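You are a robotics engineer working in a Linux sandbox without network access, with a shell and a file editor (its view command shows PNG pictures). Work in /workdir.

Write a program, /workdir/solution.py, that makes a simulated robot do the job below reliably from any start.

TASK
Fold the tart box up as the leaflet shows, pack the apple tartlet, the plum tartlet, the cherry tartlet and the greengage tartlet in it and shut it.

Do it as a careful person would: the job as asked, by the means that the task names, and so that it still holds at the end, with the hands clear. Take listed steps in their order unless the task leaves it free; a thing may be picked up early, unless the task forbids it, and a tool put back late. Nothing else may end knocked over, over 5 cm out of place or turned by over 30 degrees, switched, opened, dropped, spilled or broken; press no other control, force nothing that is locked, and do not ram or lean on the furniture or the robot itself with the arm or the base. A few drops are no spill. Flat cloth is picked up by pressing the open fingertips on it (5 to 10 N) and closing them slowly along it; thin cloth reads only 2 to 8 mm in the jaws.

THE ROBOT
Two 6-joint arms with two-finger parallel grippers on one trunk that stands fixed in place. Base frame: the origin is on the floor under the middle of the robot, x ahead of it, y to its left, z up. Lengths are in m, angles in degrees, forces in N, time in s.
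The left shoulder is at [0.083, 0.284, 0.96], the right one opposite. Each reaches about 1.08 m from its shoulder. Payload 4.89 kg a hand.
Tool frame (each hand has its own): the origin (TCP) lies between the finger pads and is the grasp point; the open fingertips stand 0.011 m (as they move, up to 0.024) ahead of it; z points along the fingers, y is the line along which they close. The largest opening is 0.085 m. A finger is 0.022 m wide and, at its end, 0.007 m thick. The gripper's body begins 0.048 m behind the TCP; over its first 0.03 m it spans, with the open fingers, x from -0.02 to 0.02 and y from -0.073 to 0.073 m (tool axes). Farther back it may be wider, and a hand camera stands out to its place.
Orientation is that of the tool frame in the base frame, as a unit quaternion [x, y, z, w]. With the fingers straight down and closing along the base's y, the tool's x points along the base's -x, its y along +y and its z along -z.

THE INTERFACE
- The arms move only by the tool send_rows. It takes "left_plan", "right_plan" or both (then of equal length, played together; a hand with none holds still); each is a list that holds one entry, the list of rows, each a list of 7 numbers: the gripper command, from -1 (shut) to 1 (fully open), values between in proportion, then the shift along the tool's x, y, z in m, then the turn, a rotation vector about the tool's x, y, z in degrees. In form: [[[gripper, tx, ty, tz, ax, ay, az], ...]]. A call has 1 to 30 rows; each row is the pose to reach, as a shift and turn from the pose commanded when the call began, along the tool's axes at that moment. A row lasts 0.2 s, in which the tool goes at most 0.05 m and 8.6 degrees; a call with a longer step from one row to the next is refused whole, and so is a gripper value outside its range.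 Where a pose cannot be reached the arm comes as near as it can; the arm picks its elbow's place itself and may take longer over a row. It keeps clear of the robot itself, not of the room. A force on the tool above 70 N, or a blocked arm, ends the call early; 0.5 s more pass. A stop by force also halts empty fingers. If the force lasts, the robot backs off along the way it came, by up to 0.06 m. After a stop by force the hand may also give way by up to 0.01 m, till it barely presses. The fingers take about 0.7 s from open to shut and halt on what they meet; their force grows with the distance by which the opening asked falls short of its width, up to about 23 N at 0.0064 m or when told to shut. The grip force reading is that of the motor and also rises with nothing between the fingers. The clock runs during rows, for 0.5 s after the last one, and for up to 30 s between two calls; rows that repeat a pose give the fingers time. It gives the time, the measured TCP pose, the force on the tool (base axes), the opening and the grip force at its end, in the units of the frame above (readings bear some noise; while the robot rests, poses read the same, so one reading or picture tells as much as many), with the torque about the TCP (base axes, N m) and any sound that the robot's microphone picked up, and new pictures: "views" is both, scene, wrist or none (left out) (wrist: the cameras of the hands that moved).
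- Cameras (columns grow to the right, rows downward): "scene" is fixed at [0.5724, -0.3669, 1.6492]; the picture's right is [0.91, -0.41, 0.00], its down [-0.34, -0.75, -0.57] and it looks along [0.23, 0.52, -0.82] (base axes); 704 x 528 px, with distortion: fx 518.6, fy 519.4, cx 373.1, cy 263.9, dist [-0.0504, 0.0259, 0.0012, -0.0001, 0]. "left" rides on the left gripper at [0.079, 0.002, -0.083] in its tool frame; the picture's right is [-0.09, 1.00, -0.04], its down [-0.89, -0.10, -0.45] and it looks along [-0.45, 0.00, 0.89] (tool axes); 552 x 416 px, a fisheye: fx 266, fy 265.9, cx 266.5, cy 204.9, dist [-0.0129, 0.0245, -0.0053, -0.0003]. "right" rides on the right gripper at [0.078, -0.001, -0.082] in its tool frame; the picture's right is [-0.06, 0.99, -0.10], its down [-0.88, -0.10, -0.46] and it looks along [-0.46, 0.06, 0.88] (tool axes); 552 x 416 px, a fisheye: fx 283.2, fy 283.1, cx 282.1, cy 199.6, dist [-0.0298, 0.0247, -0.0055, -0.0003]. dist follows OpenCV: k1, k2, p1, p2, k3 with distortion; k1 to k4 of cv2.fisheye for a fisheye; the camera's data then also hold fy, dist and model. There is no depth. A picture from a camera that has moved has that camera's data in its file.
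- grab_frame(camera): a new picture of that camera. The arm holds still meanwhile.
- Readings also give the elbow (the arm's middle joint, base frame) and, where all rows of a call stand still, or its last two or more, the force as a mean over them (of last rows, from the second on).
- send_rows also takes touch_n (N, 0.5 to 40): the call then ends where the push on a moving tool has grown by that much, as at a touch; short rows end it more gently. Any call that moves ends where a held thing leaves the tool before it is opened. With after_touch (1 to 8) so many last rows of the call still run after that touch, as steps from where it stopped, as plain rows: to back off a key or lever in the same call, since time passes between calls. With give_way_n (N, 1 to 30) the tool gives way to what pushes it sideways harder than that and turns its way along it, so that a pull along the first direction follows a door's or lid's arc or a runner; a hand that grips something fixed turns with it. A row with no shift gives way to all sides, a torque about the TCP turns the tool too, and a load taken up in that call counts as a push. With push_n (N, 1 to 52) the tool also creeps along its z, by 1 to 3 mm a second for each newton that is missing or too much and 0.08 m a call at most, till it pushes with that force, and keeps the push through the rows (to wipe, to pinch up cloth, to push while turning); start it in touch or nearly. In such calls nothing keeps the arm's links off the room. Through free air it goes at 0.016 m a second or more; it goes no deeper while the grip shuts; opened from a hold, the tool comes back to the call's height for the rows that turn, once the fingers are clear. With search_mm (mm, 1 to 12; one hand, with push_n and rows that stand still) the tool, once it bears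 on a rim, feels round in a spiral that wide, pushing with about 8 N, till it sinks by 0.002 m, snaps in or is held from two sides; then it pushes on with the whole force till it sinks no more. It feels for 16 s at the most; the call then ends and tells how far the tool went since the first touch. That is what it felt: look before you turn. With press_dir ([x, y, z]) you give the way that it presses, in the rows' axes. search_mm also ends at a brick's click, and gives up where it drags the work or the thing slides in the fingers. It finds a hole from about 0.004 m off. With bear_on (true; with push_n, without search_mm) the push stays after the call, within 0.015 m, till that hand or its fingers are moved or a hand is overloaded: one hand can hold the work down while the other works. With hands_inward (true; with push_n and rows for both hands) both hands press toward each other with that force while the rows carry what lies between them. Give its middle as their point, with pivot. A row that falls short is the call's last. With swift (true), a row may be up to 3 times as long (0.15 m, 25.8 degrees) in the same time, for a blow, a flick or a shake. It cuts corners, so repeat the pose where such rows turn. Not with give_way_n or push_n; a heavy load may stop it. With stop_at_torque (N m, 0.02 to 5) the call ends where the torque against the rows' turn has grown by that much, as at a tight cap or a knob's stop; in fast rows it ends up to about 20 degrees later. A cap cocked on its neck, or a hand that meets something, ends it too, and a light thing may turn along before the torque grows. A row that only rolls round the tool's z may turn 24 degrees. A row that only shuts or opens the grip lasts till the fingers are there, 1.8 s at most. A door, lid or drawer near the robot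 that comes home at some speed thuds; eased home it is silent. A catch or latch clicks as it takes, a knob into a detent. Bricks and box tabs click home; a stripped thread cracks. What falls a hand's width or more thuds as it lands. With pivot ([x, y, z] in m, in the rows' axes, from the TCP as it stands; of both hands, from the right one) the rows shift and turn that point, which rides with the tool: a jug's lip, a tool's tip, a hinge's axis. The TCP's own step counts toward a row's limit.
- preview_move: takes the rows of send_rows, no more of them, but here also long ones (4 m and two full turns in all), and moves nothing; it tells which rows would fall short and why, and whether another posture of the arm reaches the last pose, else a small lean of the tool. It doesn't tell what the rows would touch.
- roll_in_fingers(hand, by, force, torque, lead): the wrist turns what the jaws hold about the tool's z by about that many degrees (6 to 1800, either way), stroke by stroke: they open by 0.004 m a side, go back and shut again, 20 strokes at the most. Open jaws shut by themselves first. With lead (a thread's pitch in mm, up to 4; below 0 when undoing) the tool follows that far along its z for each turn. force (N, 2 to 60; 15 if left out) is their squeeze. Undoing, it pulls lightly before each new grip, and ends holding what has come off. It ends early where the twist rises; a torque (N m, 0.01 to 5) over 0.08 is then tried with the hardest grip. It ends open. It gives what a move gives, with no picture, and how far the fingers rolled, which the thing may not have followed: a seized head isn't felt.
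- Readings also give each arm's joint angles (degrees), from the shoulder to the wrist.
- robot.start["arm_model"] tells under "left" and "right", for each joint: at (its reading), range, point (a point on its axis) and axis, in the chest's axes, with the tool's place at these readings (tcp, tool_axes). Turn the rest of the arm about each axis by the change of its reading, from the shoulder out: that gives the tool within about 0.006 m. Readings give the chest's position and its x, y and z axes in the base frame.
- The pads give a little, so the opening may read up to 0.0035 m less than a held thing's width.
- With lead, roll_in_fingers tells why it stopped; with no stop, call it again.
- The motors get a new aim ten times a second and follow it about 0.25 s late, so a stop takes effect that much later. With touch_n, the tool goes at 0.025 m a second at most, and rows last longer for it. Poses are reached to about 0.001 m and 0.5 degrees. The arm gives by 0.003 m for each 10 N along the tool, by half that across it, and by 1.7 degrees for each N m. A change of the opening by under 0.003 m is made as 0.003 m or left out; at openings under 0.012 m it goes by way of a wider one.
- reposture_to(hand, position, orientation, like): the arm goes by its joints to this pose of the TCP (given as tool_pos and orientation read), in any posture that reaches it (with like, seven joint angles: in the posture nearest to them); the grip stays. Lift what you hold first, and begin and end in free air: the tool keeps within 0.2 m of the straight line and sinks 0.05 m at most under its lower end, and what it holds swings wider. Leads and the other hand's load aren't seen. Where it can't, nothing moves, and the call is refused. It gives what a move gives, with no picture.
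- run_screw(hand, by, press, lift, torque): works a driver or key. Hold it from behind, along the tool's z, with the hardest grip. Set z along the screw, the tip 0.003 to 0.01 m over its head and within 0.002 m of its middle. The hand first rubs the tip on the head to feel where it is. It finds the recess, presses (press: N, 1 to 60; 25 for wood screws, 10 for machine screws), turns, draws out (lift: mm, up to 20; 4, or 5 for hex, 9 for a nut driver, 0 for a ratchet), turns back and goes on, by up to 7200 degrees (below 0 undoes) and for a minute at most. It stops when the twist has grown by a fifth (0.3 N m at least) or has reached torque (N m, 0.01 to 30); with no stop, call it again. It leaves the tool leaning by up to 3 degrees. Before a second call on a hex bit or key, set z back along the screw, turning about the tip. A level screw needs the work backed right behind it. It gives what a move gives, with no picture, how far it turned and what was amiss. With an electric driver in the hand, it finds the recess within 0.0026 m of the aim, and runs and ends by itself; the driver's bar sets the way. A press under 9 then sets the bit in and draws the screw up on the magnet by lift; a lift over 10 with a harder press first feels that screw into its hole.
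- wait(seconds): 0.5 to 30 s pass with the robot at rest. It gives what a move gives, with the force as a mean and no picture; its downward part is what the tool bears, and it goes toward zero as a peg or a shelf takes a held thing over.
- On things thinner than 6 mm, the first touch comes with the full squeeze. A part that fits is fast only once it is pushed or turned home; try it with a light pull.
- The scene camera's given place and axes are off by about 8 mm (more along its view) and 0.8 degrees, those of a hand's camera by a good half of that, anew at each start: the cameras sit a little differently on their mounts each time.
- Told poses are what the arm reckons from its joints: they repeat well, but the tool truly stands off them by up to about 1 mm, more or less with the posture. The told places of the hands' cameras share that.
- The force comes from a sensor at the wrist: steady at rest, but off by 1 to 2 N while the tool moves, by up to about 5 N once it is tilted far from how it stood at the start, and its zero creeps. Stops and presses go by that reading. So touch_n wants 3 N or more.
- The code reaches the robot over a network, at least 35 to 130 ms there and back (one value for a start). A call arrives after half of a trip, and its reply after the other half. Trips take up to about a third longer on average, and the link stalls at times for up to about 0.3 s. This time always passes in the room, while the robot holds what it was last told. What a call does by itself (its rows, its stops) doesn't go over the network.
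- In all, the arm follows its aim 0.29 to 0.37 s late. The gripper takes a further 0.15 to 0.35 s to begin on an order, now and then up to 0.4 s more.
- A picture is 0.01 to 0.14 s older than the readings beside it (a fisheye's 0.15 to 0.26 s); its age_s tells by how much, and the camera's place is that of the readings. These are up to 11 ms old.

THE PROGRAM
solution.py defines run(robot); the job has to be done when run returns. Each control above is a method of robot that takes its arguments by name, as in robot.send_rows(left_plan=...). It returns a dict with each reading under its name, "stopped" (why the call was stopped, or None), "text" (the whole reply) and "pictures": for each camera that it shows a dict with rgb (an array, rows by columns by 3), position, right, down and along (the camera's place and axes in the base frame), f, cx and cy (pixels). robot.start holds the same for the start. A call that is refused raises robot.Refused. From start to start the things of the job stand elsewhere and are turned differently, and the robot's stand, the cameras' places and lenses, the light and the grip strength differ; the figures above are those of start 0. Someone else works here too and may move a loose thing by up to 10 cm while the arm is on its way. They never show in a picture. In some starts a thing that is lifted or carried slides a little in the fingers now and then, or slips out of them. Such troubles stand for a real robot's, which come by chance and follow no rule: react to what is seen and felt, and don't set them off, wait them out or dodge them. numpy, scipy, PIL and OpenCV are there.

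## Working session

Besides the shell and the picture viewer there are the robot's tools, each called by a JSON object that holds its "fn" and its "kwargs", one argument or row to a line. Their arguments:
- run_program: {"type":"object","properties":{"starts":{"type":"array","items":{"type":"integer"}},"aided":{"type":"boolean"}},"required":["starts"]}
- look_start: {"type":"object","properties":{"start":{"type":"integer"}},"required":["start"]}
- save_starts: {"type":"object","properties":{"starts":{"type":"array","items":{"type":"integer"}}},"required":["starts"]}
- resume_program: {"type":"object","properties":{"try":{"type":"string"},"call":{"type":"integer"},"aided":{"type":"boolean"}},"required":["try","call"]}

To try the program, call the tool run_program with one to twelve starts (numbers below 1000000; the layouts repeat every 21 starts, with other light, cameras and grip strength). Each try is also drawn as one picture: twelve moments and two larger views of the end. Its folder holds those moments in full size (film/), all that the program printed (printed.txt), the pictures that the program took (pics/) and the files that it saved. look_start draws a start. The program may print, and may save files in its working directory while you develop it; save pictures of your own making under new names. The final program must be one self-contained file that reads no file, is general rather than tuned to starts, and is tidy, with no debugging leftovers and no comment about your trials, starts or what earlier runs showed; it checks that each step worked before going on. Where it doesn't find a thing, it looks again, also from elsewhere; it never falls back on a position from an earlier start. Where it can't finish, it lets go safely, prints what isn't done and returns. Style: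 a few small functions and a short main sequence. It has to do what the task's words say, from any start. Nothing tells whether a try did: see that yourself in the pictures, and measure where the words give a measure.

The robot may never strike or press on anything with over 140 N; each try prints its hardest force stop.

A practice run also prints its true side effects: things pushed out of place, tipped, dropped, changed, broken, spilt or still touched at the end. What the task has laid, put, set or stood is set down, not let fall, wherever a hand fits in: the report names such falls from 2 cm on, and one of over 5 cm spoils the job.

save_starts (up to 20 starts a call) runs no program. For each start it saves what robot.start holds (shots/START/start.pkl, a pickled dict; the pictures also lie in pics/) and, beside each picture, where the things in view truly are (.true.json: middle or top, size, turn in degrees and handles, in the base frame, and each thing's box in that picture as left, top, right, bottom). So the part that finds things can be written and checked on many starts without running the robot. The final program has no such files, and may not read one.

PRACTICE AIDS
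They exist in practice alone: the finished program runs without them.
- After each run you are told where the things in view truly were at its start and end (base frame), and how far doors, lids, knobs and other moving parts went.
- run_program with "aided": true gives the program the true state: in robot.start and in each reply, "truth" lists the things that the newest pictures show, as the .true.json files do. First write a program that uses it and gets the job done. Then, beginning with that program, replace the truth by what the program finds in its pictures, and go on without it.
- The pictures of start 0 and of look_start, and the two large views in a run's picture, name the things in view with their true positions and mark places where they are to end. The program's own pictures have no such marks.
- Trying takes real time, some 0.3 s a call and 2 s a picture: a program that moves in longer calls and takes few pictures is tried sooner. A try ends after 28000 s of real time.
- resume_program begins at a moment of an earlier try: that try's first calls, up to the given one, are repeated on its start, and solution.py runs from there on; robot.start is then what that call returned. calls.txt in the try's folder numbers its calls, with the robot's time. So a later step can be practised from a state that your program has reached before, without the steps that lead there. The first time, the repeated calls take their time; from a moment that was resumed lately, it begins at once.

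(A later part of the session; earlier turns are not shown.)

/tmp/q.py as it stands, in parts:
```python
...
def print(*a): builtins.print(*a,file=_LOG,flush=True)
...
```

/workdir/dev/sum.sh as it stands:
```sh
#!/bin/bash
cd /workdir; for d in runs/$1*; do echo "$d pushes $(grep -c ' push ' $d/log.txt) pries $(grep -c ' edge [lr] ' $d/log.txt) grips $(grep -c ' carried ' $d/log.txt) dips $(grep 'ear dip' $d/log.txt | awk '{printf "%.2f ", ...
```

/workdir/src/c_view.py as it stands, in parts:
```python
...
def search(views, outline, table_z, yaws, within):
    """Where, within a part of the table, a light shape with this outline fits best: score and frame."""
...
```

{"fn": "run_program", "kwargs": {
  "starts": [88,92,93,94,95,96,97,98,99,100,101]
}}

```text
start 88: the program ran to its end; ended at 863 s after 355 calls; force stops 0; side effects: none; picture: runs/085_start88/film.png
truly, at the start (base frame, m): tart box middle [0.811, 0.059, 0.734], turned -12.0 degrees; apple tartlet middle [0.901, -0.302, 0.754], turned -109.0 degrees; tart box inside top [0.812, 0.061, 0.736], turned -12.0 degrees; plum tartlet middle [0.857, -0.192, 0.754], turned -71.0 degrees; cherry tartlet middle [0.774, -0.299, 0.754], turned 151.0 degrees; greengage tartlet middle [0.766, -0.233, 0.754], turned -67.0 degrees; tart box left side middle [0.709, 0.081, 0.734], turned to -0.0 degrees (shut 90.0, open 0.0); pastry board middle [0.835, -0.253, 0.738], turned 97.0 degrees; tart box left front ear middle [0.686, -0.026, 0.734], turned to -0.0 degrees (shut 90.0, open 0.0); tart box left back ear middle [0.732, 0.188, 0.734], turned to 0.0 degrees (shut 90.0, open 0.0); tart box inner wall middle [0.776, -0.104, 0.734], turned to 0.0 degrees (shut 90.0, open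 0.0); tart box wall top middle [0.782, -0.076, 0.734], turned to -0.0 degrees (shut 90.0, open 0.0); tart box left lid wing middle [0.766, 0.292, 0.734], turned to 0.0 degrees (shut 90.0, open 0.0); tart box front wall middle [0.788, -0.048, 0.734], turned to -0.0 degrees (shut 90.0, open 0.0); tart box back wall middle [0.835, 0.166, 0.734], turned to -0.0 degrees (shut 90.0, open 0.0)
truly, at the end (base frame, m): tart box middle [0.738, 0.063, 0.734], turned -2.0 degrees; apple tartlet middle [0.768, 0.033, 0.746], turned 23.0 degrees; tart box inside top [0.738, 0.064, 0.736], turned -2.0 degrees; plum tartlet middle [0.77, 0.095, 0.746], turned 147.0 degrees; tart box lid middle [0.738, 0.07, 0.782], turned to 94.7 degrees (shut 90.0, open 0.0); tart box wall top middle [0.734, -0.018, 0.785], turned to 92.4 degrees (shut 90.0, open 0.0); tart box inner wall middle [0.734, -0.015, 0.76], turned to 86.8 degrees (shut 90.0, open 0.0); tart box lid flap middle [0.735, -0.01, 0.758], turned to 85.0 degrees (shut 90.0, open 0.0); tart box right lid wing middle [0.813, 0.064, 0.762], turned to 88.0 degrees (shut 90.0, open 0.0); tart box front wall middle [0.734, -0.022, 0.76], turned to 89.5 degrees (shut 90.0, open 0.0); tart box right side middle [0.817, 0.059, 0.76], turned to 89.7 degrees (shut 90.0, open 0.0); tart box left front ear middle [0.685, -0.016, 0.76], turned to 89.6 degrees (shut 90.0, open 0.0); tart box left lid wing middle [0.663, 0.07, 0.762], turned to 89.1 degrees (shut 90.0, open 0.0); tart box left side middle [0.659, 0.066, 0.76], turned to 89.7 degrees (shut 90.0, open 0.0); tart box right back ear middle [0.791, 0.141, 0.76], turned to 89.5 degrees (shut 90.0, open 0.0); tart box back wall middle [0.741, 0.148, 0.76], turned to 87.7 degrees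 (shut 90.0, open 0.0)
truly, parts that move: tart box left side turns from 90 (shut) to 0 (open) degrees: -0 at the start, -0.7 to 149.2 on the way, 89.7 at the end; tart box left front ear turns from 90 (shut) to 0 (open) degrees: -0 at the start, -38.3 to 144.7 on the way, 89.6 at the end; tart box left back ear turns from 90 (shut) to 0 (open) degrees: 0 at the start, -38.2 to 145.9 on the way, 89.5 at the end; tart box inner wall turns from 90 (shut) to 0 (open) degrees: 0 at the start, 0 to 130.6 on the way, 86.8 at the end; tart box wall top turns from 90 (shut) to 0 (open) degrees: -0 at the start, -0 to 94 on the way, 92.4 at the end; tart box left lid wing turns from 90 (shut) to 0 (open) degrees: 0 at the start, 0 to 152 on the way, 89.1 at the end; tart box front wall turns from 90 (shut) to 0 (open) degrees: -0 at the start, -0 to 90.5 on the way, 89.5 at the end; tart box back wall turns from 90 (shut) to 0 (open) degrees: -0 at the start, -0.1 to 90.5 on the way, 87.7 at the end

start 92: the program ran to its end; ended at 877 s after 345 calls; force stops 0; side effects: none; picture: runs/085_start92/film.png
truly, at the start (base frame, m): tart box middle [0.815, 0.09, 0.734], turned 34.0 degrees; apple tartlet middle [0.9, -0.33, 0.755], turned -69.0 degrees; tart box inside top [0.814, 0.092, 0.736], turned 34.0 degrees; plum tartlet middle [0.881, -0.164, 0.755], turned -128.0 degrees; cherry tartlet middle [0.956, -0.212, 0.755], turned -158.0 degrees; greengage tartlet middle [0.835, -0.28, 0.755], turned -172.0 degrees; tart box left back ear middle [0.667, 0.123, 0.734], turned to 0.0 degrees (shut 90.0, open 0.0); tart box left lid wing middle [0.616, 0.219, 0.734], turned to 0.0 degrees (shut 90.0, open 0.0); tart box back wall middle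 [0.754, 0.182, 0.734], turned to -0.0 degrees (shut 90.0, open 0.0); tart box lid middle [0.696, 0.269, 0.734], turned to -0.0 degrees (shut 90.0, open 0.0); tart box left side middle [0.727, 0.032, 0.734], turned to 0.0 degrees (shut 90.0, open 0.0); tart box lid flap middle [0.641, 0.352, 0.734], turned to 0.0 degrees (shut 90.0, open 0.0); tart box right lid wing middle [0.773, 0.323, 0.734], turned to 0.0 degrees (shut 90.0, open 0.0); tart box right back ear middle [0.841, 0.239, 0.734], turned to 0.0 degrees (shut 90.0, open 0.0); tart box left front ear middle [0.789, -0.059, 0.734], turned to -0.0 degrees (shut 90.0, open 0.0); tart box right side middle [0.902, 0.148, 0.734], turned to -0.0 degrees (shut 90.0, open 0.0)
truly, at the end (base frame, m): tart box middle [0.758, 0.049, 0.734], turned -5.0 degrees; tart box inside top [0.758, 0.051, 0.736], turned -5.0 degrees; plum tartlet middle [0.794, 0.081, 0.746], turned 100.0 degrees; tart box lid middle [0.758, 0.054, 0.782], turned to 92.4 degrees (shut 90.0, open 0.0); tart box wall top middle [0.75, -0.032, 0.785], turned to 89.8 degrees (shut 90.0, open 0.0); tart box inner wall middle [0.751, -0.028, 0.76], turned to 89.4 degrees (shut 90.0, open 0.0); tart box right lid wing middle [0.833, 0.045, 0.762], turned to 88.0 degrees (shut 90.0, open 0.0); tart box lid flap middle [0.751, -0.024, 0.758], turned to 87.7 degrees (shut 90.0, open 0.0); tart box front wall middle [0.75, -0.035, 0.76], turned to 89.4 degrees (shut 90.0, open 0.0); tart box right side middle [0.837, 0.042, 0.76], turned to 89.5 degrees (shut 90.0, open 0.0); tart box left front ear middle [0.701, -0.027, 0.76], turned to 89.6 degrees (shut 90.0, open 0.0); tart box left lid wing middle [0.683, 0.058, 0.762], turned to 89.2 degrees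 (shut 90.0, open 0.0); tart box left side middle [0.679, 0.056, 0.76], turned to 89.5 degrees (shut 90.0, open 0.0); tart box back wall middle [0.765, 0.133, 0.76], turned to 89.9 degrees (shut 90.0, open 0.0); tart box right back ear middle [0.815, 0.125, 0.76], turned to 89.6 degrees (shut 90.0, open 0.0); tart box left back ear middle [0.715, 0.134, 0.76], turned to 89.6 degrees (shut 90.0, open 0.0)
truly, parts that move: tart box left back ear turns from 90 (shut) to 0 (open) degrees: 0 at the start, -40.9 to 147.2 on the way, 89.6 at the end; tart box left lid wing turns from 90 (shut) to 0 (open) degrees: 0 at the start, -0.8 to 152 on the way, 89.2 at the end; tart box back wall turns from 90 (shut) to 0 (open) degrees: -0 at the start, -0.1 to 90.5 on the way, 89.9 at the end; tart box lid turns from 90 (shut) to 0 (open) degrees: -0 at the start, -0.5 to 92.4 on the way, 92.4 at the end; tart box left side turns from 90 (shut) to 0 (open) degrees: 0 at the start, 0 to 149.9 on the way, 89.5 at the end; tart box lid flap turns from 90 (shut) to 0 (open) degrees: 0 at the start, 0 to 117 on the way, 87.7 at the end; tart box right lid wing turns from 90 (shut) to 0 (open) degrees: 0 at the start, 0 to 150.3 on the way, 88 at the end; tart box right back ear turns from 90 (shut) to 0 (open) degrees: 0 at the start, -26.4 to 148.8 on the way, 89.6 at the end

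start 93: the program ran to its end; ended at 906 s after 352 calls; force stops 0; side effects: none; picture: runs/085_start93/film.png
truly, at the start (base frame, m): tart box middle [0.763, 0.236, 0.732], turned -26.0 degrees; apple tartlet middle [0.897, -0.068, 0.753], turned 58.0 degrees; tart box inside top [0.764, 0.237, 0.734], turned -26.0 degrees; plum tartlet middle [0.822, -0.16, 0.753], turned 54.0 degrees; cherry tartlet middle [0.864, -0.229, 0.753], turned -172.0 degrees; greengage tartlet middle [0.938, -0.139, 0.753], turned -103.0 degrees; tart box left front ear middle [0.621, 0.182, 0.732], turned to -0.0 degrees (shut 90.0, open 0.0); tart box left side middle [0.669, 0.281, 0.732], turned to -0.0 degrees (shut 90.0, open 0.0); tart box front wall middle [0.716, 0.137, 0.732], turned to -0.0 degrees (shut 90.0, open 0.0); tart box wall top middle [0.703, 0.111, 0.732], turned to -0.0 degrees (shut 90.0, open 0.0); tart box inner wall middle [0.691, 0.085, 0.732], turned to 0.0 degrees (shut 90.0, open 0.0); tart box left back ear middle [0.716, 0.379, 0.732], turned to 0.0 degrees (shut 90.0, open 0.0); tart box right front ear middle [0.81, 0.091, 0.732], turned to -0.0 degrees (shut 90.0, open 0.0); tart box back wall middle [0.811, 0.335, 0.732], turned to -0.0 degrees (shut 90.0, open 0.0); tart box right side middle [0.858, 0.19, 0.732], turned to -0.0 degrees (shut 90.0, open 0.0)
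truly, at the end (base frame, m): tart box middle [0.752, 0.104, 0.732], turned 2.0 degrees; tart box inside top [0.752, 0.106, 0.734], turned 2.0 degrees; greengage tartlet middle [0.785, 0.076, 0.744], turned 122.0 degrees; tart box lid middle [0.752, 0.111, 0.78], turned to 94.7 degrees (shut 90.0, open 0.0); tart box wall top middle [0.755, 0.023, 0.783], turned to 92.4 degrees (shut 90.0, open 0.0); tart box inner wall middle [0.755, 0.027, 0.758], turned to 86.8 degrees (shut 90.0, open 0.0); tart box right lid wing middle [0.827, 0.112, 0.76], turned to 88.1 degrees (shut 90.0, open 0.0); tart box lid flap middle [0.755, 0.032, 0.756], turned to 85.0 degrees (shut 90.0, open 0.0); tart box front wall middle [0.755, 0.02, 0.758], turned to 89.5 degrees (shut 90.0, open 0.0); tart box right side middle [0.831, 0.107, 0.758], turned to 89.7 degrees (shut 90.0, open 0.0); tart box left front ear middle [0.705, 0.022, 0.758], turned to 89.6 degrees (shut 90.0, open 0.0); tart box left lid wing middle [0.677, 0.106, 0.76], turned to 88.0 degrees (shut 90.0, open 0.0); tart box left side middle [0.673, 0.102, 0.758], turned to 89.7 degrees (shut 90.0, open 0.0); tart box right back ear middle [0.8, 0.187, 0.758], turned to 89.5 degrees (shut 90.0, open 0.0); tart box back wall middle [0.749, 0.19, 0.758], turned to 87.7 degrees (shut 90.0, open 0.0); tart box left back ear middle [0.699, 0.184, 0.758], turned to 89.5 degrees (shut 90.0, open 0.0)
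truly, parts that move: tart box left front ear turns from 90 (shut) to 0 (open) degrees: -0 at the start, -36.3 to 144.2 on the way, 89.6 at the end; tart box left side turns from 90 (shut) to 0 (open) degrees: -0 at the start, -0 to 148.8 on the way, 89.7 at the end; tart box front wall turns from 90 (shut) to 0 (open) degrees: -0 at the start, -0 to 90.6 on the way, 89.5 at the end; tart box wall top turns from 90 (shut) to 0 (open) degrees: -0 at the start, -0 to 93.9 on the way, 92.4 at the end; tart box inner wall turns from 90 (shut) to 0 (open) degrees: 0 at the start, 0 to 128.7 on the way, 86.8 at the end; tart box left back ear turns from 90 (shut) to 0 (open) degrees: 0 at the start, -36.3 to 146.8 on the way, 89.5 at the end; tart box right front ear turns from 90 (shut) to 0 (open) degrees: -0 at the start, -27.7 to 147.4 on the way, 89.6 at the end; tart box back wall turns from 90 (shut) to 0 (open) degrees: -0 at the start, -0.1 to 90.5 on the way, 87.7 at the end

start 94: the program ran to its end; ended at 884 s after 340 calls; force stops 0; side effects: none; picture: runs/085_start94/film.png
truly, at the start (base frame, m): tart box middle [0.746, 0.252, 0.741], turned 16.0 degrees; apple tartlet middle [0.808, -0.144, 0.761], turned 160.0 degrees; tart box inside top [0.746, 0.254, 0.742], turned 16.0 degrees; plum tartlet middle [0.889, -0.107, 0.761], turned -162.0 degrees; cherry tartlet middle [0.763, -0.068, 0.761], turned -20.0 degrees; greengage tartlet middle [0.831, -0.019, 0.761], turned 21.0 degrees; tart box left side middle [0.646, 0.223, 0.741], turned to 0.0 degrees (shut 90.0, open 0.0); tart box left back ear middle [0.615, 0.328, 0.741], turned to 0.0 degrees (shut 90.0, open 0.0); tart box left front ear middle [0.676,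 0.117, 0.741], turned to -0.0 degrees (shut 90.0, open 0.0); pastry board middle [0.824, -0.065, 0.745], turned 33.0 degrees; tart box left lid wing middle [0.595, 0.435, 0.741], turned to 0.0 degrees (shut 90.0, open 0.0); tart box back wall middle [0.715, 0.357, 0.741], turned to -0.0 degrees (shut 90.0, open 0.0); tart box front wall middle [0.777, 0.147, 0.741], turned to -0.0 degrees (shut 90.0, open 0.0); tart box lid middle [0.686, 0.458, 0.741], turned to -0.0 degrees (shut 90.0, open 0.0); tart box wall top middle [0.785, 0.119, 0.741], turned to -0.0 degrees (shut 90.0, open 0.0)
truly, at the end (base frame, m): tart box middle [0.73, 0.187, 0.741], turned 0.0 degrees; tart box inside top [0.73, 0.188, 0.742], turned 0.0 degrees; tart box lid middle [0.73, 0.194, 0.788], turned to 94.7 degrees (shut 90.0, open 0.0); tart box wall top middle [0.73, 0.106, 0.792], turned to 92.4 degrees (shut 90.0, open 0.0); tart box inner wall middle [0.73, 0.109, 0.766], turned to 86.8 degrees (shut 90.0, open 0.0); tart box lid flap middle [0.73, 0.114, 0.764], turned to 85.0 degrees (shut 90.0, open 0.0); tart box right lid wing middle [0.805, 0.192, 0.769], turned to 88.0 degrees (shut 90.0, open 0.0); tart box front wall middle [0.73, 0.102, 0.766], turned to 89.5 degrees (shut 90.0, open 0.0); tart box right side middle [0.809, 0.187, 0.766], turned to 89.7 degrees (shut 90.0, open 0.0); tart box left front ear middle [0.68, 0.105, 0.766], turned to 89.6 degrees (shut 90.0, open 0.0); tart box left lid wing middle [0.655, 0.191, 0.769], turned to 89.4 degrees (shut 90.0, open 0.0); tart box left side middle [0.65, 0.186, 0.766], turned to 89.7 degrees (shut 90.0, open 0.0); tart box right back ear middle [0.78, 0.268, 0.766], turned to 89.5 degrees (shut 90.0, open 0.0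); tart box back wall middle [0.729, 0.272, 0.766], turned to 87.7 degrees (shut 90.0, open 0.0); tart box left back ear middle [0.678, 0.267, 0.766], turned to 89.5 degrees (shut 90.0, open 0.0); pastry board middle [0.824, -0.065, 0.745], turned 33.0 degrees
truly, parts that move: tart box left side turns from 90 (shut) to 0 (open) degrees: 0 at the start, -1.7 to 149.3 on the way, 89.7 at the end; tart box left back ear turns from 90 (shut) to 0 (open) degrees: 0 at the start, -38.5 to 145.7 on the way, 89.5 at the end; tart box left front ear turns from 90 (shut) to 0 (open) degrees: -0 at the start, -38.5 to 144.7 on the way, 89.6 at the end; tart box left lid wing turns from 90 (shut) to 0 (open) degrees: 0 at the start, -1.5 to 152.4 on the way, 89.4 at the end; tart box back wall turns from 90 (shut) to 0 (open) degrees: -0 at the start, -0.2 to 90.5 on the way, 87.7 at the end; tart box front wall turns from 90 (shut) to 0 (open) degrees: -0 at the start, -0 to 90.5 on the way, 89.5 at the end; tart box lid turns from 90 (shut) to 0 (open) degrees: -0 at the start, -0.5 to 94.7 on the way, 94.7 at the end; tart box wall top turns from 90 (shut) to 0 (open) degrees: -0 at the start, -0 to 93.9 on the way, 92.4 at the end

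start 95: the program ran to its end; ended at 1040 s after 401 calls; force stops 0; side effects: none; picture: runs/085_start95/film.png
truly, at the start (base frame, m): tart box middle [0.791, 0.231, 0.734], turned 173.0 degrees; apple tartlet middle [0.946, -0.164, 0.755], turned -161.0 degrees; tart box inside top [0.791, 0.229, 0.736], turned 173.0 degrees; plum tartlet middle [1.063, -0.243, 0.755], turned 142.0 degrees; cherry tartlet middle [1.013, -0.141, 0.755], turned -121.0 degrees; greengage tartlet middle [1.0, -0.286, 0.755], turned 115.0 degrees; tart box right side middle [0.687, 0.243, 0.734], turned to -0.0 degrees (shut 90.0, open 0.0); tart box right front ear middle [0.7, 0.352, 0.734], turned to -0.0 degrees (shut 90.0, open 0.0); tart box right back ear middle [0.674, 0.135, 0.734], turned to 0.0 degrees (shut 90.0, open 0.0); tart box front wall middle [0.804, 0.34, 0.734], turned to -0.0 degrees (shut 90.0, open 0.0); tart box wall top middle [0.807, 0.369, 0.734], turned to -0.0 degrees (shut 90.0, open 0.0); tart box inner wall middle [0.81, 0.397, 0.734], turned to 0.0 degrees (shut 90.0, open 0.0); tart box back wall middle [0.778, 0.122, 0.734], turned to -0.0 degrees (shut 90.0, open 0.0); tart box lid flap middle [0.754, -0.081, 0.734], turned to 0.0 degrees (shut 90.0, open 0.0); tart box left side middle [0.895, 0.219, 0.734], turned to -0.0 degrees (shut 90.0, open 0.0); tart box right lid wing middle [0.672, 0.026, 0.734], turned to 0.0 degrees (shut 90.0, open 0.0)
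truly, at the end (base frame, m): tart box middle [0.74, 0.079, 0.734], turned 1.0 degrees; apple tartlet middle [0.709, 0.113, 0.745], turned -87.0 degrees; tart box inside top [0.74, 0.081, 0.736], turned 1.0 degrees; greengage tartlet middle [0.71, 0.049, 0.745], turned -72.0 degrees; tart box lid middle [0.74, 0.085, 0.782], turned to 92.8 degrees (shut 90.0, open 0.0); tart box wall top middle [0.742, -0.002, 0.785], turned to 90.8 degrees (shut 90.0, open 0.0); tart box inner wall middle [0.742, 0.002, 0.76], turned to 88.4 degrees (shut 90.0, open 0.0); tart box right lid wing middle [0.815, 0.084, 0.762], turned to 88.0 degrees (shut 90.0, open 0.0); tart box lid flap middle [0.742, 0.006, 0.758], turned to 87.4 degrees (shut 90.0, open 0.0); tart box front wall middle [0.742, -0.005, 0.76], turned to 89.4 degrees (shut 90.0, open 0.0); tart box right side middle [0.82, 0.081, 0.76], turned to 89.5 degrees (shut 90.0, open 0.0); tart box left front ear middle [0.692, -0.003, 0.76], turned to 89.6 degrees (shut 90.0, open 0.0); tart box left lid wing middle [0.665, 0.08, 0.762], turned to 89.1 degrees (shut 90.0, open 0.0); tart box left side middle [0.661, 0.077, 0.76], turned to 89.8 degrees (shut 90.0, open 0.0); tart box right back ear middle [0.789, 0.161, 0.76], turned to 89.6 degrees (shut 90.0, open 0.0); tart box back wall middle [0.738, 0.164, 0.76], turned to 89.6 degrees (shut 90.0, open 0.0)
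truly, parts that move: tart box right side turns from 90 (shut) to 0 (open) degrees: -0 at the start, -0 to 146.6 on the way, 89.5 at the end; tart box right front ear turns from 90 (shut) to 0 (open) degrees: -0 at the start, -27.9 to 144.4 on the way, 89.6 at the end; tart box right back ear turns from 90 (shut) to 0 (open) degrees: 0 at the start, -27.9 to 148 on the way, 89.6 at the end; tart box front wall turns from 90 (shut) to 0 (open) degrees: -0 at the start, -0 to 90.6 on the way, 89.4 at the end; tart box wall top turns from 90 (shut) to 0 (open) degrees: -0 at the start, -0 to 91.9 on the way, 90.8 at the end; tart box inner wall turns from 90 (shut) to 0 (open) degrees: 0 at the start, 0 to 127.2 on the way, 88.4 at the end; tart box back wall turns from 90 (shut) to 0 (open) degrees: -0 at the start, -3.1 to 90.5 on the way, 89.6 at the end; tart box lid flap turns from 90 (shut) to 0 (open) degrees: 0 at the start, 0 to 116.9 on the way, 87.4 at the end

start 96: the program ran to its end; ended at 1044 s after 399 calls; force stops 0; side effects: none; picture: runs/085_start96/film.png
truly, at the start (base frame, m): tart box middle [0.726, 0.116, 0.741], turned -9.0 degrees; apple tartlet middle [1.059, -0.214, 0.762], turned 102.0 degrees; tart box inside top [0.726, 0.118, 0.742], turned -9.0 degrees; plum tartlet middle [1.018, -0.125, 0.762], turned -13.0 degrees; cherry tartlet middle [0.977, -0.26, 0.762], turned 120.0 degrees; greengage tartlet middle [0.927, -0.164, 0.762], turned 102.0 degrees; tart box left back ear middle [0.64, 0.241, 0.741], turned to 0.0 degrees (shut 90.0, open 0.0); tart box left side middle [0.623, 0.133, 0.741], turned to -0.0 degrees (shut 90.0, open 0.0); tart box back wall middle [0.743, 0.225, 0.741], turned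 to -0.0 degrees (shut 90.0, open 0.0); tart box left lid wing middle [0.667, 0.346, 0.741], turned to 0.0 degrees (shut 90.0, open 0.0); tart box left front ear middle [0.606, 0.024, 0.741], turned to -0.0 degrees (shut 90.0, open 0.0); tart box lid middle [0.76, 0.328, 0.741], turned to 0.0 degrees (shut 90.0, open 0.0); tart box front wall middle [0.709, 0.008, 0.741], turned to -0.0 degrees (shut 90.0, open 0.0); tart box right back ear middle [0.846, 0.208, 0.741], turned to 0.0 degrees (shut 90.0, open 0.0); tart box right side middle [0.829, 0.1, 0.741], turned to -0.0 degrees (shut 90.0, open 0.0); tart box wall top middle [0.704, -0.021, 0.741], turned to -0.0 degrees (shut 90.0, open 0.0)
truly, at the end (base frame, m): tart box middle [0.745, 0.069, 0.741], turned -6.0 degrees; tart box inside top [0.745, 0.07, 0.742], turned -6.0 degrees; cherry tartlet middle [0.712, 0.047, 0.753], turned -96.0 degrees; tart box lid middle [0.745, 0.076, 0.789], turned to 94.7 degrees (shut 90.0, open 0.0); tart box wall top middle [0.736, -0.012, 0.792], turned to 92.6 degrees (shut 90.0, open 0.0); tart box inner wall middle [0.737, -0.008, 0.767], turned to 86.6 degrees (shut 90.0, open 0.0); tart box right lid wing middle [0.82, 0.066, 0.769], turned to 88.0 degrees (shut 90.0, open 0.0); tart box lid flap middle [0.737, -0.003, 0.764], turned to 85.0 degrees (shut 90.0, open 0.0); tart box front wall middle [0.736, -0.015, 0.767], turned to 89.5 degrees (shut 90.0, open 0.0); tart box right side middle [0.823, 0.061, 0.767], turned to 89.7 degrees (shut 90.0, open 0.0); tart box left front ear middle [0.687, -0.007, 0.767], turned to 89.6 degrees (shut 90.0, open 0.0); tart box left lid wing middle [0.671, 0.081, 0.769], turned to 88.6 degrees (shut 90.0, open 0.0);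 tart box left side middle [0.666, 0.077, 0.767], turned to 89.7 degrees (shut 90.0, open 0.0); tart box right back ear middle [0.803, 0.144, 0.767], turned to 89.5 degrees (shut 90.0, open 0.0); tart box back wall middle [0.753, 0.153, 0.767], turned to 87.7 degrees (shut 90.0, open 0.0); tart box left back ear middle [0.703, 0.155, 0.767], turned to 89.5 degrees (shut 90.0, open 0.0)
truly, parts that move: tart box left back ear turns from 90 (shut) to 0 (open) degrees: 0 at the start, -35.7 to 147.3 on the way, 89.5 at the end; tart box left side turns from 90 (shut) to 0 (open) degrees: -0 at the start, -0 to 148.7 on the way, 89.7 at the end; tart box back wall turns from 90 (shut) to 0 (open) degrees: -0 at the start, -0.1 to 90.5 on the way, 87.7 at the end; tart box left lid wing turns from 90 (shut) to 0 (open) degrees: 0 at the start, 0 to 151.2 on the way, 88.6 at the end; tart box left front ear turns from 90 (shut) to 0 (open) degrees: -0 at the start, -35.7 to 144 on the way, 89.6 at the end; tart box lid turns from 90 (shut) to 0 (open) degrees: 0 at the start, -0.5 to 94.7 on the way, 94.7 at the end; tart box front wall turns from 90 (shut) to 0 (open) degrees: -0 at the start, -0 to 90.5 on the way, 89.5 at the end; tart box right back ear turns from 90 (shut) to 0 (open) degrees: 0 at the start, -27.5 to 148.3 on the way, 89.5 at the end

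start 97: the program ran to its end; ended at 978 s after 372 calls; force stops 0; side effects: none; picture: runs/085_start97/film.png
truly, at the start (base frame, m): tart box middle [0.809, 0.498, 0.74], turned -176.0 degrees; apple tartlet middle [0.815, -0.041, 0.76], turned 76.0 degrees; tart box inside top [0.809, 0.497, 0.741], turned -176.0 degrees; plum tartlet middle [0.925, -0.091, 0.76], turned 19.0 degrees; cherry tartlet middle [0.875, 0.004, 0.76], turned -30.0 degrees; greengage tartlet middle [0.963, -0.029, 0.76], turned 10.0 degrees; tart box right lid wing middle [0.73, 0.275, 0.74], turned to 0.0 degrees (shut 90.0, open 0.0); tart box right back ear middle [0.712, 0.382, 0.74], turned to 0.0 degrees (shut 90.0, open 0.0); tart box right side middle [0.705, 0.491, 0.74], turned to -0.0 degrees (shut 90.0, open 0.0); tart box lid middle [0.824, 0.285, 0.74], turned to 0.0 degrees (shut 90.0, open 0.0); tart box back wall middle [0.817, 0.389, 0.74], turned to -0.0 degrees (shut 90.0, open 0.0); tart box lid flap middle [0.831, 0.185, 0.74], turned to 0.0 degrees (shut 90.0, open 0.0); tart box left lid wing middle [0.918, 0.288, 0.74], turned to 0.0 degrees (shut 90.0, open 0.0); tart box right front ear middle [0.697, 0.601, 0.74], turned to -0.0 degrees (shut 90.0, open 0.0)
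truly, at the end (base frame, m): tart box middle [0.678, 0.182, 0.74], turned 5.0 degrees; apple tartlet middle [0.645, 0.215, 0.752], turned 33.0 degrees; tart box inside top [0.678, 0.184, 0.741], turned 5.0 degrees; tart box lid middle [0.678, 0.188, 0.787], turned to 93.4 degrees (shut 90.0, open 0.0); tart box wall top middle [0.685, 0.101, 0.79], turned to 92.4 degrees (shut 90.0, open 0.0); tart box inner wall middle [0.684, 0.105, 0.765], turned to 86.8 degrees (shut 90.0, open 0.0); tart box lid flap middle [0.684, 0.109, 0.763], turned to 86.6 degrees (shut 90.0, open 0.0); tart box right lid wing middle [0.753, 0.191, 0.767], turned to 88.0 degrees (shut 90.0, open 0.0); tart box front wall middle [0.685, 0.098, 0.765], turned to 89.5 degrees (shut 90.0, open 0.0); tart box right side middle [0.757, 0.188, 0.765], turned to 89.7 degrees (shut 90.0, open 0.0); tart box left front ear middle [0.635, 0.097, 0.765], turned to 89.6 degrees (shut 90.0, open 0.0); tart box left lid wing middle [0.603, 0.179, 0.767], turned to 89.5 degrees (shut 90.0, open 0.0); tart box left side middle [0.599, 0.175, 0.765], turned to 89.6 degrees (shut 90.0, open 0.0); tart box back wall middle [0.671, 0.266, 0.765], turned to 89.0 degrees (shut 90.0, open 0.0); tart box right back ear middle [0.722, 0.267, 0.765], turned to 89.5 degrees (shut 90.0, open 0.0); tart box left back ear middle [0.621, 0.258, 0.765], turned to 89.5 degrees (shut 90.0, open 0.0)
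truly, parts that move: tart box right lid wing turns from 90 (shut) to 0 (open) degrees: 0 at the start, 0 to 149.8 on the way, 88 at the end; tart box right back ear turns from 90 (shut) to 0 (open) degrees: 0 at the start, -27.9 to 148.5 on the way, 89.5 at the end; tart box right side turns from 90 (shut) to 0 (open) degrees: -0 at the start, -0 to 146.7 on the way, 89.7 at the end; tart box lid turns from 90 (shut) to 0 (open) degrees: 0 at the start, -0.5 to 93.4 on the way, 93.4 at the end; tart box back wall turns from 90 (shut) to 0 (open) degrees: -0 at the start, -0.2 to 90.5 on the way, 89 at the end; tart box lid flap turns from 90 (shut) to 0 (open) degrees: 0 at the start, 0 to 116.4 on the way, 86.6 at the end; tart box left lid wing turns from 90 (shut) to 0 (open) degrees: 0 at the start, 0 to 152.8 on the way, 89.5 at the end; tart box right front ear turns from 90 (shut) to 0 (open) degrees: -0 at the start, -27.9 to 145.3 on the way, 89.6 at the end

start 98: the program ran to its end; ended at 840 s after 326 calls; force stops 0; side effects: none; picture: runs/085_start98/film.png
truly, at the start (base frame, m): tart box middle [0.768, 0.201, 0.734], turned -34.0 degrees; apple tartlet middle [0.653, -0.445, 0.755], turned -121.0 degrees; tart box inside top [0.769, 0.203, 0.736], turned -34.0 degrees; plum tartlet middle [0.707, -0.376, 0.755], turned -127.0 degrees; cherry tartlet middle [0.777, -0.382, 0.755], turned -75.0 degrees; greengage tartlet middle [0.772, -0.489, 0.755], turned -157.0 degrees; tart box inner wall middle [0.674, 0.064, 0.734], turned to 0.0 degrees (shut 90.0, open 0.0); tart box wall top middle [0.69, 0.087, 0.734], turned to -0.0 degrees (shut 90.0, open 0.0); tart box front wall middle [0.706, 0.111, 0.734],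 turned to -0.0 degrees (shut 90.0, open 0.0); tart box left front ear middle [0.62, 0.17, 0.734], turned to -0.0 degrees (shut 90.0, open 0.0); tart box right front ear middle [0.792, 0.052, 0.734], turned to -0.0 degrees (shut 90.0, open 0.0); tart box left side middle [0.682, 0.261, 0.734], turned to -0.0 degrees (shut 90.0, open 0.0); tart box right side middle [0.855, 0.142, 0.734], turned to -0.0 degrees (shut 90.0, open 0.0); tart box back wall middle [0.83, 0.292, 0.734], turned to -0.0 degrees (shut 90.0, open 0.0); tart box left back ear middle [0.744, 0.351, 0.734], turned to 0.0 degrees (shut 90.0, open 0.0); tart box right back ear middle [0.916, 0.233, 0.734], turned to 0.0 degrees (shut 90.0, open 0.0)
truly, at the end (base frame, m): tart box middle [0.719, 0.1, 0.734], turned -6.0 degrees; tart box inside top [0.719, 0.101, 0.736], turned -6.0 degrees; tart box lid middle [0.719, 0.107, 0.782], turned to 94.7 degrees (shut 90.0, open 0.0); tart box wall top middle [0.711, 0.019, 0.785], turned to 92.4 degrees (shut 90.0, open 0.0); tart box inner wall middle [0.711, 0.023, 0.76], turned to 86.8 degrees (shut 90.0, open 0.0); tart box right lid wing middle [0.794, 0.097, 0.762], turned to 88.4 degrees (shut 90.0, open 0.0); tart box lid flap middle [0.712, 0.027, 0.758], turned to 85.1 degrees (shut 90.0, open 0.0); tart box front wall middle [0.71, 0.016, 0.76], turned to 89.5 degrees (shut 90.0, open 0.0); tart box right side middle [0.797, 0.092, 0.76], turned to 89.7 degrees (shut 90.0, open 0.0); tart box left front ear middle [0.661, 0.024, 0.76], turned to 89.6 degrees (shut 90.0, open 0.0); tart box left lid wing middle [0.645, 0.112, 0.762], turned to 90.5 degrees (shut 90.0, open 0.0); tart box left side middle [0.64, 0.107, 0.76], turned to 89.7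 degrees (shut 90.0, open 0.0); tart box right back ear middle [0.777, 0.175, 0.76], turned to 89.5 degrees (shut 90.0, open 0.0); tart box back wall middle [0.727, 0.185, 0.76], turned to 87.7 degrees (shut 90.0, open 0.0); tart box left back ear middle [0.676, 0.185, 0.76], turned to 89.5 degrees (shut 90.0, open 0.0); leaflet middle [1.149, 0.07, 0.866], turned -84.0 degrees
truly, parts that move: tart box inner wall turns from 90 (shut) to 0 (open) degrees: 0 at the start, 0 to 128.5 on the way, 86.8 at the end; tart box wall top turns from 90 (shut) to 0 (open) degrees: -0 at the start, -0 to 93.9 on the way, 92.4 at the end; tart box front wall turns from 90 (shut) to 0 (open) degrees: -0 at the start, -0 to 90.5 on the way, 89.5 at the end; tart box left front ear turns from 90 (shut) to 0 (open) degrees: -0 at the start, -38.7 to 145.3 on the way, 89.6 at the end; tart box right front ear turns from 90 (shut) to 0 (open) degrees: -0 at the start, -25 to 145.2 on the way, 89.6 at the end; tart box left side turns from 90 (shut) to 0 (open) degrees: -0 at the start, -0 to 149.3 on the way, 89.7 at the end; tart box right side turns from 90 (shut) to 0 (open) degrees: -0 at the start, -0 to 145.2 on the way, 89.7 at the end; tart box back wall turns from 90 (shut) to 0 (open) degrees: -0 at the start, -0.1 to 90.5 on the way, 87.7 at the end

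start 99: the program ran to its end; ended at 896 s after 354 calls; force stops 0; side effects: none; picture: runs/085_start99/film.png
truly, at the start (base frame, m): tart box middle [0.755, 0.265, 0.749], turned -18.0 degrees; apple tartlet middle [0.757, -0.187, 0.77], turned 18.0 degrees; tart box inside top [0.755, 0.267, 0.751], turned -18.0 degrees; plum tartlet middle [0.839, -0.228, 0.77], turned 91.0 degrees; cherry tartlet middle [0.809, -0.106, 0.77], turned 94.0 degrees; greengage tartlet middle [0.888, -0.121, 0.77], turned -79.0 degrees; tart box left side middle [0.655, 0.298, 0.749], turned to -0.0 degrees (shut 90.0, open 0.0); tart box left back ear middle [0.689, 0.401, 0.749], turned to 0.0 degrees (shut 90.0, open 0.0); tart box left front ear middle [0.621, 0.193, 0.749], turned to -0.0 degrees (shut 90.0, open 0.0); tart box back wall middle [0.789, 0.369, 0.749], turned to -0.0 degrees (shut 90.0, open 0.0); tart box front wall middle [0.72, 0.161, 0.749], turned to -0.0 degrees (shut 90.0, open 0.0); tart box wall top middle [0.711, 0.133, 0.749], turned to -0.0 degrees (shut 90.0, open 0.0); tart box left lid wing middle [0.733, 0.501, 0.749], turned to 0.0 degrees (shut 90.0, open 0.0); tart box inner wall middle [0.703, 0.106, 0.749], turned to 0.0 degrees (shut 90.0, open 0.0); tart box lid middle [0.821, 0.469, 0.749], turned to 0.0 degrees (shut 90.0, open 0.0); tart box right side middle [0.854, 0.232, 0.749], turned to -0.0 degrees (shut 90.0, open 0.0)
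truly, at the end (base frame, m): tart box middle [0.719, 0.147, 0.749], turned 6.0 degrees; tart box inside top [0.719, 0.149, 0.751], turned 6.0 degrees; greengage tartlet middle [0.753, 0.124, 0.761], turned 104.0 degrees; tart box lid middle [0.718, 0.154, 0.797], turned to 94.7 degrees (shut 90.0, open 0.0); tart box wall top middle [0.728, 0.067, 0.8], turned to 92.4 degrees (shut 90.0, open 0.0); tart box inner wall middle [0.727, 0.071, 0.775], turned to 86.8 degrees (shut 90.0, open 0.0); tart box lid flap middle [0.727, 0.075, 0.773], turned to 85.0 degrees (shut 90.0, open 0.0); tart box right lid wing middle [0.793, 0.16, 0.777], turned to 88.0 degrees (shut 90.0, open 0.0); tart box front wall middle [0.728, 0.064, 0.775], turned to 89.5 degrees (shut 90.0, open 0.0); tart box right side middle [0.798, 0.156, 0.775], turned to 89.7 degrees (shut 90.0, open 0.0); tart box left front ear middle [0.678, 0.062, 0.775], turned to 89.6 degrees (shut 90.0, open 0.0); tart box left lid wing middle [0.644, 0.144, 0.777], turned to 88.3 degrees (shut 90.0, open 0.0); tart box left side middle [0.64, 0.139, 0.775], turned to 89.7 degrees (shut 90.0, open 0.0); tart box right back ear middle [0.761, 0.233, 0.775], turned to 89.5 degrees (shut 90.0, open 0.0); tart box back wall middle [0.71, 0.232, 0.775], turned to 87.7 degrees (shut 90.0, open 0.0); tart box left back ear middle [0.66, 0.222, 0.775], turned to 89.5 degrees (shut 90.0, open 0.0)
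truly, parts that move: tart box left side turns from 90 (shut) to 0 (open) degrees: -0 at the start, -0 to 150.5 on the way, 89.7 at the end; tart box left back ear turns from 90 (shut) to 0 (open) degrees: 0 at the start, -43.4 to 146.9 on the way, 89.5 at the end; tart box left front ear turns from 90 (shut) to 0 (open) degrees: -0 at the start, -43.4 to 145.6 on the way, 89.6 at the end; tart box back wall turns from 90 (shut) to 0 (open) degrees: -0 at the start, -0.2 to 90.5 on the way, 87.7 at the end; tart box front wall turns from 90 (shut) to 0 (open) degrees: -0 at the start, -0 to 90.6 on the way, 89.5 at the end; tart box wall top turns from 90 (shut) to 0 (open) degrees: -0 at the start, -0 to 93.8 on the way, 92.4 at the end; tart box left lid wing turns from 90 (shut) to 0 (open) degrees: 0 at the start, 0 to 150.7 on the way, 88.3 at the end; tart box inner wall turns from 90 (shut) to 0 (open) degrees: 0 at the start, 0 to 125.1 on the way, 86.8 at the end

start 100: the program ran to its end; ended at 1039 s after 419 calls; force stops 0; side effects: none; picture: runs/085_start100/film.png
truly, at the start (base frame, m): tart box middle [0.772, 0.359, 0.739], turned 46.0 degrees; apple tartlet middle [0.942, -0.089, 0.759], turned 175.0 degrees; tart box inside top [0.771, 0.36, 0.741], turned 46.0 degrees; plum tartlet middle [1.015, -0.03, 0.759], turned 84.0 degrees; cherry tartlet middle [0.952, 0.048, 0.759], turned 83.0 degrees; greengage tartlet middle [0.892, -0.023, 0.759], turned 96.0 degrees; tart box left back ear middle [0.621, 0.359, 0.739], turned to 0.0 degrees (shut 90.0, open 0.0); tart box left side middle [0.699, 0.283, 0.739], turned to 0.0 degrees (shut 90.0, open 0.0); tart box back wall middle [0.693, 0.435, 0.739],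 turned to -0.0 degrees (shut 90.0, open 0.0); tart box left lid wing middle [0.55, 0.442, 0.739], turned to 0.0 degrees (shut 90.0, open 0.0); tart box lid middle [0.617, 0.507, 0.739], turned to -0.0 degrees (shut 90.0, open 0.0); tart box right back ear middle [0.766, 0.51, 0.739], turned to 0.0 degrees (shut 90.0, open 0.0); tart box left front ear middle [0.779, 0.207, 0.739], turned to -0.0 degrees (shut 90.0, open 0.0); tart box right side middle [0.844, 0.434, 0.739], turned to -0.0 degrees (shut 90.0, open 0.0); tart box front wall middle [0.851, 0.283, 0.739], turned to -0.0 degrees (shut 90.0, open 0.0); tart box right lid wing middle [0.68, 0.578, 0.739], turned to 0.0 degrees (shut 90.0, open 0.0)
truly, at the end (base frame, m): tart box middle [0.729, 0.156, 0.739], turned 5.0 degrees; tart box inside top [0.729, 0.158, 0.741], turned 5.0 degrees; tart box lid middle [0.728, 0.163, 0.787], turned to 94.7 degrees (shut 90.0, open 0.0); tart box wall top middle [0.736, 0.076, 0.79], turned to 92.4 degrees (shut 90.0, open 0.0); tart box right lid wing middle [0.803, 0.167, 0.767], turned to 88.6 degrees (shut 90.0, open 0.0); tart box inner wall middle [0.736, 0.079, 0.765], turned to 86.8 degrees (shut 90.0, open 0.0); tart box lid flap middle [0.735, 0.084, 0.763], turned to 85.0 degrees (shut 90.0, open 0.0); tart box front wall middle [0.736, 0.072, 0.765], turned to 89.5 degrees (shut 90.0, open 0.0); tart box right side middle [0.808, 0.163, 0.765], turned to 89.7 degrees (shut 90.0, open 0.0); tart box left front ear middle [0.687, 0.071, 0.765], turned to 89.6 degrees (shut 90.0, open 0.0); tart box left lid wing middle [0.654, 0.154, 0.767], turned to 88.6 degrees (shut 90.0, open 0.0); tart box left side middle [0.65, 0.149, 0.765], turned to 90.1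 degrees (shut 90.0, open 0.0); tart box right back ear middle [0.772, 0.241, 0.765], turned to 89.5 degrees (shut 90.0, open 0.0); tart box back wall middle [0.722, 0.241, 0.765], turned to 87.7 degrees (shut 90.0, open 0.0); tart box left back ear middle [0.672, 0.233, 0.765], turned to 89.5 degrees (shut 90.0, open 0.0); pastry board middle [0.955, -0.005, 0.744], turned 42.0 degrees
truly, parts that move: tart box left back ear turns from 90 (shut) to 0 (open) degrees: 0 at the start, -34.6 to 146.4 on the way, 89.5 at the end; tart box left side turns from 90 (shut) to 0 (open) degrees: 0 at the start, -1.1 to 148.4 on the way, 90.1 at the end; tart box back wall turns from 90 (shut) to 0 (open) degrees: -0 at the start, -0.1 to 90.5 on the way, 87.7 at the end; tart box left lid wing turns from 90 (shut) to 0 (open) degrees: 0 at the start, -0.3 to 151.1 on the way, 88.6 at the end; tart box lid turns from 90 (shut) to 0 (open) degrees: -0 at the start, -0.5 to 94.7 on the way, 94.7 at the end; tart box right back ear turns from 90 (shut) to 0 (open) degrees: 0 at the start, -27.9 to 149.2 on the way, 89.5 at the end; tart box left front ear turns from 90 (shut) to 0 (open) degrees: -0 at the start, -34.6 to 142.4 on the way, 89.6 at the end; tart box right side turns from 90 (shut) to 0 (open) degrees: -0 at the start, -0 to 146.3 on the way, 89.7 at the end

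start 101: the program ran to its end; ended at 893 s after 350 calls; force stops 0; side effects: none; picture: runs/085_start101/film.png
truly, at the start (base frame, m): tart box middle [0.697, 0.223, 0.737], turned -8.0 degrees; apple tartlet middle [0.815, -0.226, 0.759], turned 31.0 degrees; tart box inside top [0.698, 0.225, 0.738], turned -8.0 degrees; plum tartlet middle [0.898, -0.132, 0.759], turned 92.0 degrees; cherry tartlet middle [0.825, -0.062, 0.759], turned 115.0 degrees; greengage tartlet middle [0.745, -0.176, 0.759], turned 64.0 degrees; tart box back wall middle [0.713, 0.332, 0.737], turned to -0.0 degrees (shut 90.0, open 0.0); tart box right side middle [0.801, 0.209, 0.737], turned to -0.0 degrees (shut 90.0, open 0.0); tart box left side middle [0.594, 0.238, 0.737], turned to -0.0 degrees (shut 90.0, open 0.0); tart box right back ear middle [0.816, 0.317, 0.737], turned to 0.0 degrees (shut 90.0, open 0.0); tart box left back ear middle [0.609, 0.346, 0.737], turned to 0.0 degrees (shut 90.0, open 0.0); tart box front wall middle [0.682, 0.115, 0.737], turned to -0.0 degrees (shut 90.0, open 0.0); tart box wall top middle [0.678, 0.086, 0.737], turned to -0.0 degrees (shut 90.0, open 0.0); tart box right front ear middle [0.785, 0.1, 0.737], turned to -0.0 degrees (shut 90.0, open 0.0); tart box left front ear middle [0.578, 0.129, 0.737], turned to -0.0 degrees (shut 90.0, open 0.0); tart box lid middle [0.727, 0.436, 0.737], turned to 0.0 degrees (shut 90.0, open 0.0)
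truly, at the end (base frame, m): tart box middle [0.716, 0.125, 0.737], turned 3.0 degrees; tart box inside top [0.716, 0.127, 0.738], turned 3.0 degrees; plum tartlet middle [0.75, 0.098, 0.749], turned -82.0 degrees; tart box lid middle [0.716, 0.13, 0.785], turned to 92.4 degrees (shut 90.0, open 0.0); tart box wall top middle [0.721, 0.044, 0.788], turned to 89.9 degrees (shut 90.0, open 0.0); tart box inner wall middle [0.721, 0.048, 0.763], turned to 89.3 degrees (shut 90.0, open 0.0); tart box lid flap middle [0.721, 0.052, 0.76], turned to 87.8 degrees (shut 90.0, open 0.0); tart box right lid wing middle [0.791, 0.132, 0.765], turned to 88.0 degrees (shut 90.0, open 0.0); tart box front wall middle [0.721, 0.041, 0.763], turned to 89.4 degrees (shut 90.0, open 0.0); tart box right side middle [0.795, 0.13, 0.763], turned to 89.5 degrees (shut 90.0, open 0.0); tart box left front ear middle [0.671, 0.042, 0.763], turned to 89.6 degrees (shut 90.0, open 0.0); tart box left lid wing middle [0.641, 0.123, 0.765], turned to 89.0 degrees (shut 90.0, open 0.0); tart box left side middle [0.637, 0.121, 0.763], turned to 89.8 degrees (shut 90.0, open 0.0); tart box back wall middle [0.711, 0.209, 0.763], turned to 90.0 degrees (shut 90.0, open 0.0); tart box right back ear middle [0.762, 0.209, 0.763], turned to 89.6 degrees (shut 90.0, open 0.0); tart box left back ear middle [0.661, 0.203, 0.762], turned to 89.6 degrees (shut 90.0, open 0.0)
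truly, parts that move: tart box back wall turns from 90 (shut) to 0 (open) degrees: -0 at the start, -0.1 to 90.5 on the way, 90 at the end; tart box right side turns from 90 (shut) to 0 (open) degrees: -0 at the start, -0 to 146.7 on the way, 89.5 at the end; tart box left side turns from 90 (shut) to 0 (open) degrees: -0 at the start, -0 to 151.2 on the way, 89.8 at the end; tart box right back ear turns from 90 (shut) to 0 (open) degrees: 0 at the start, -27.9 to 147.3 on the way, 89.6 at the end; tart box left back ear turns from 90 (shut) to 0 (open) degrees: 0 at the start, -46 to 148.4 on the way, 89.6 at the end; tart box front wall turns from 90 (shut) to 0 (open) degrees: -0 at the start, -0 to 90.6 on the way, 89.4 at the end; tart box wall top turns from 90 (shut) to 0 (open) degrees: -0 at the start, -0 to 91 on the way, 89.9 at the end; tart box right front ear turns from 90 (shut) to 0 (open) degrees: -0 at the start, -27.9 to 145.2 on the way, 89.6 at the end
```

```bash
cd /workdir && bash dev/sum.sh 085; python - <<'E'
import glob,re
for d in sorted(glob.glob('runs/085*')):
    out=[]
    for l in open(d+'/log.txt'):
        p=l.split()
        if ' rim ' in l: D=float(p[-1]); out.append(f'| D{D}')
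        elif ' squeeze ' in l and D-float(p[3])>0: out.append(f'{D-float(p[3]):.0f}:{p[4]}')
        elif 'left the tool' in l and out: out.append('L')
        elif ' carried ' in l: out.append('w%.1f'%(D-float(re.search(r' w ([0-9.]+)',l).group(1))))
        elif ' set ' in l: out.append('set')
    print(d[9:],' '.join(out))
E
```

```text
runs/085_start100 pushes 2 pries 6 grips 6 dips 0.41 0.44 0.33 0.38  shut 1.00 
#419 1039s == done shut_lid 
runs/085_start101 pushes 1 pries 6 grips 4 dips 0.49 0.45 0.25 0.30  shut 1.00 
#350 893s == done shut_lid 
runs/085_start88 pushes 1 pries 6 grips 4 dips 0.47 0.52 0.26 0.31  shut 1.00 
#355 863s == done shut_lid 
runs/085_start92 pushes 2 pries 6 grips 4 dips 0.45 0.49 0.26 0.31  shut 1.00 
#345 877s == done shut_lid 
runs/085_start93 pushes 1 pries 6 grips 4 dips 0.41 0.36 0.28 0.36  shut 1.00 
#352 906s == done shut_lid 
runs/085_start94 pushes 1 pries 6 grips 4 dips 0.52 0.51 0.32 0.33  shut 1.00 
#340 884s == done shut_lid 
runs/085_start95 pushes 4 pries 6 grips 5 dips 0.33 0.39 0.30 0.38  shut 1.00 
#401 1040s == done shut_lid 
runs/085_start96 pushes 0 pries 6 grips 6 dips 0.46 0.37 0.28 0.32  shut 1.00 
#399 1044s == done shut_lid 
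runs/085_start97 pushes 4 pries 6 grips 4 dips 0.40 0.45 0.28 0.29  shut 1.00 
#372 978s == done shut_lid 
runs/085_start98 pushes 1 pries 6 grips 4 dips 0.49 0.53 0.31 0.39  shut 1.00 
#326 840s == done shut_lid 
runs/085_start99 pushes 1 pries 6 grips 4 dips 0.52 0.48 0.30 0.37  shut 1.00 
#354 896s == done shut_lid 
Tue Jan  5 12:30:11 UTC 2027
start100 | D52.0 1:0.2 4:2.3 w4.4 set | D52.0 1:0.4 4:1.63 w4.8 set | D52.5 1:0.03 4:1.43 w4.5 set | D51.5 1:0.37 L 4:0.5 7:2.53 w8.2 set | D52.5 1:0.07 4:1.13 w4.5 set | D52.0 1:0.07 4:1.73 w4.8 set
start101 | D51.5 1:0.07 4:0.73 7:1.37 w6.7 set | D51.5 1:0.17 4:0.57 7:1.73 w6.7 set | D51.5 1:0.07 4:1.03 7:1.0 w6.7 set | D51.0 1:0.03 L 4:0.2 7:1.47 w7.0 set
start88 | D49.5 1:0.03 4:0.77 7:1.87 w7.4 set | D50.0 1:0.03 4:0.63 7:2.27 w7.6 set | D49.5 1:0.17 4:0.93 7:2.27 w7.4 set | D50.0 1:0.07 4:1.37 w5.2 set
start92 | D51.5 1:0.03 4:1.2 w3.8 set | D51.5 1:0.07 4:0.77 L 7:1.4 w5.5 set | D51.0 1:0.5 4:1.03 w4.3 set | D51.0 1:0.07 4:1.2 w3.9 set
start93 | D56.0 1:0.23 4:0.57 7:2.13 w6.8 set | D56.0 1:0.57 4:0.4 7:1.67 w6.8 set | D56.0 1:0.47 4:0.63 7:2.03 w6.4 set | D56.0 1:0.03 4:0.97 7:1.57 w7.2 set
start94 | D55.5 1:0.27 4:0.37 7:1.4 w6.0 set | D55.5 1:0.17 4:0.67 7:1.43 w6.3 set | D55.5 1:0.33 4:0.83 w3.4 set | D55.0 1:0.37 4:1.0 w3.5 set
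start95 | D51.5 1:0.13 L 4:0.23 7:1.23 w7.6 set | D51.5 1:0.37 4:0.7 7:2.07 w7.1 set | D51.5 1:0.63 4:1.2 w4.8 set | D51.5 1:0.23 4:1.13 w4.8 set | D51.0 1:0.03 L 4:0.03 7:1.07 w6.6 set
start96 | D55.0 1:0.53 4:1.57 w4.7 set | D55.0 1:0.07 4:0.53 7:1.57 w7.7 set | D55.0 1:0.07 4:0.57 7:1.97 w7.4 set | D55.0 1:0.13 4:0.23 7:2.2 w8.8 set | D55.5 1:0.57 w1.1 4:0.13 | D55.5 1:0.47 4:1.1 w4.8 set
start97 | D50.5 1:0.1 4:2.03 w5.2 set | D50.0 1:0.1 L 4:1.43 w3.5 set | D50.0 1:0.07 4:1.33 w3.3 set | D51.0 1:0.13 L 4:1.63 w3.9 set
start98 | D54.0 1:0.77 4:2.57 w2.9 set | D54.0 1:0.13 L 4:2.03 w2.9 set | D54.0 1:0.63 4:2.0 w2.9 set | D54.5 1:0.1 4:1.17 w3.7 set
start99 | D51.0 1:0.03 4:1.13 w3.9 set | D50.5 1:0.5 4:2.03 w2.8 set | D51.0 1:0.77 4:1.9 w3.9 set | D51.0 1:0.13 4:1.8 w3.3 set
```

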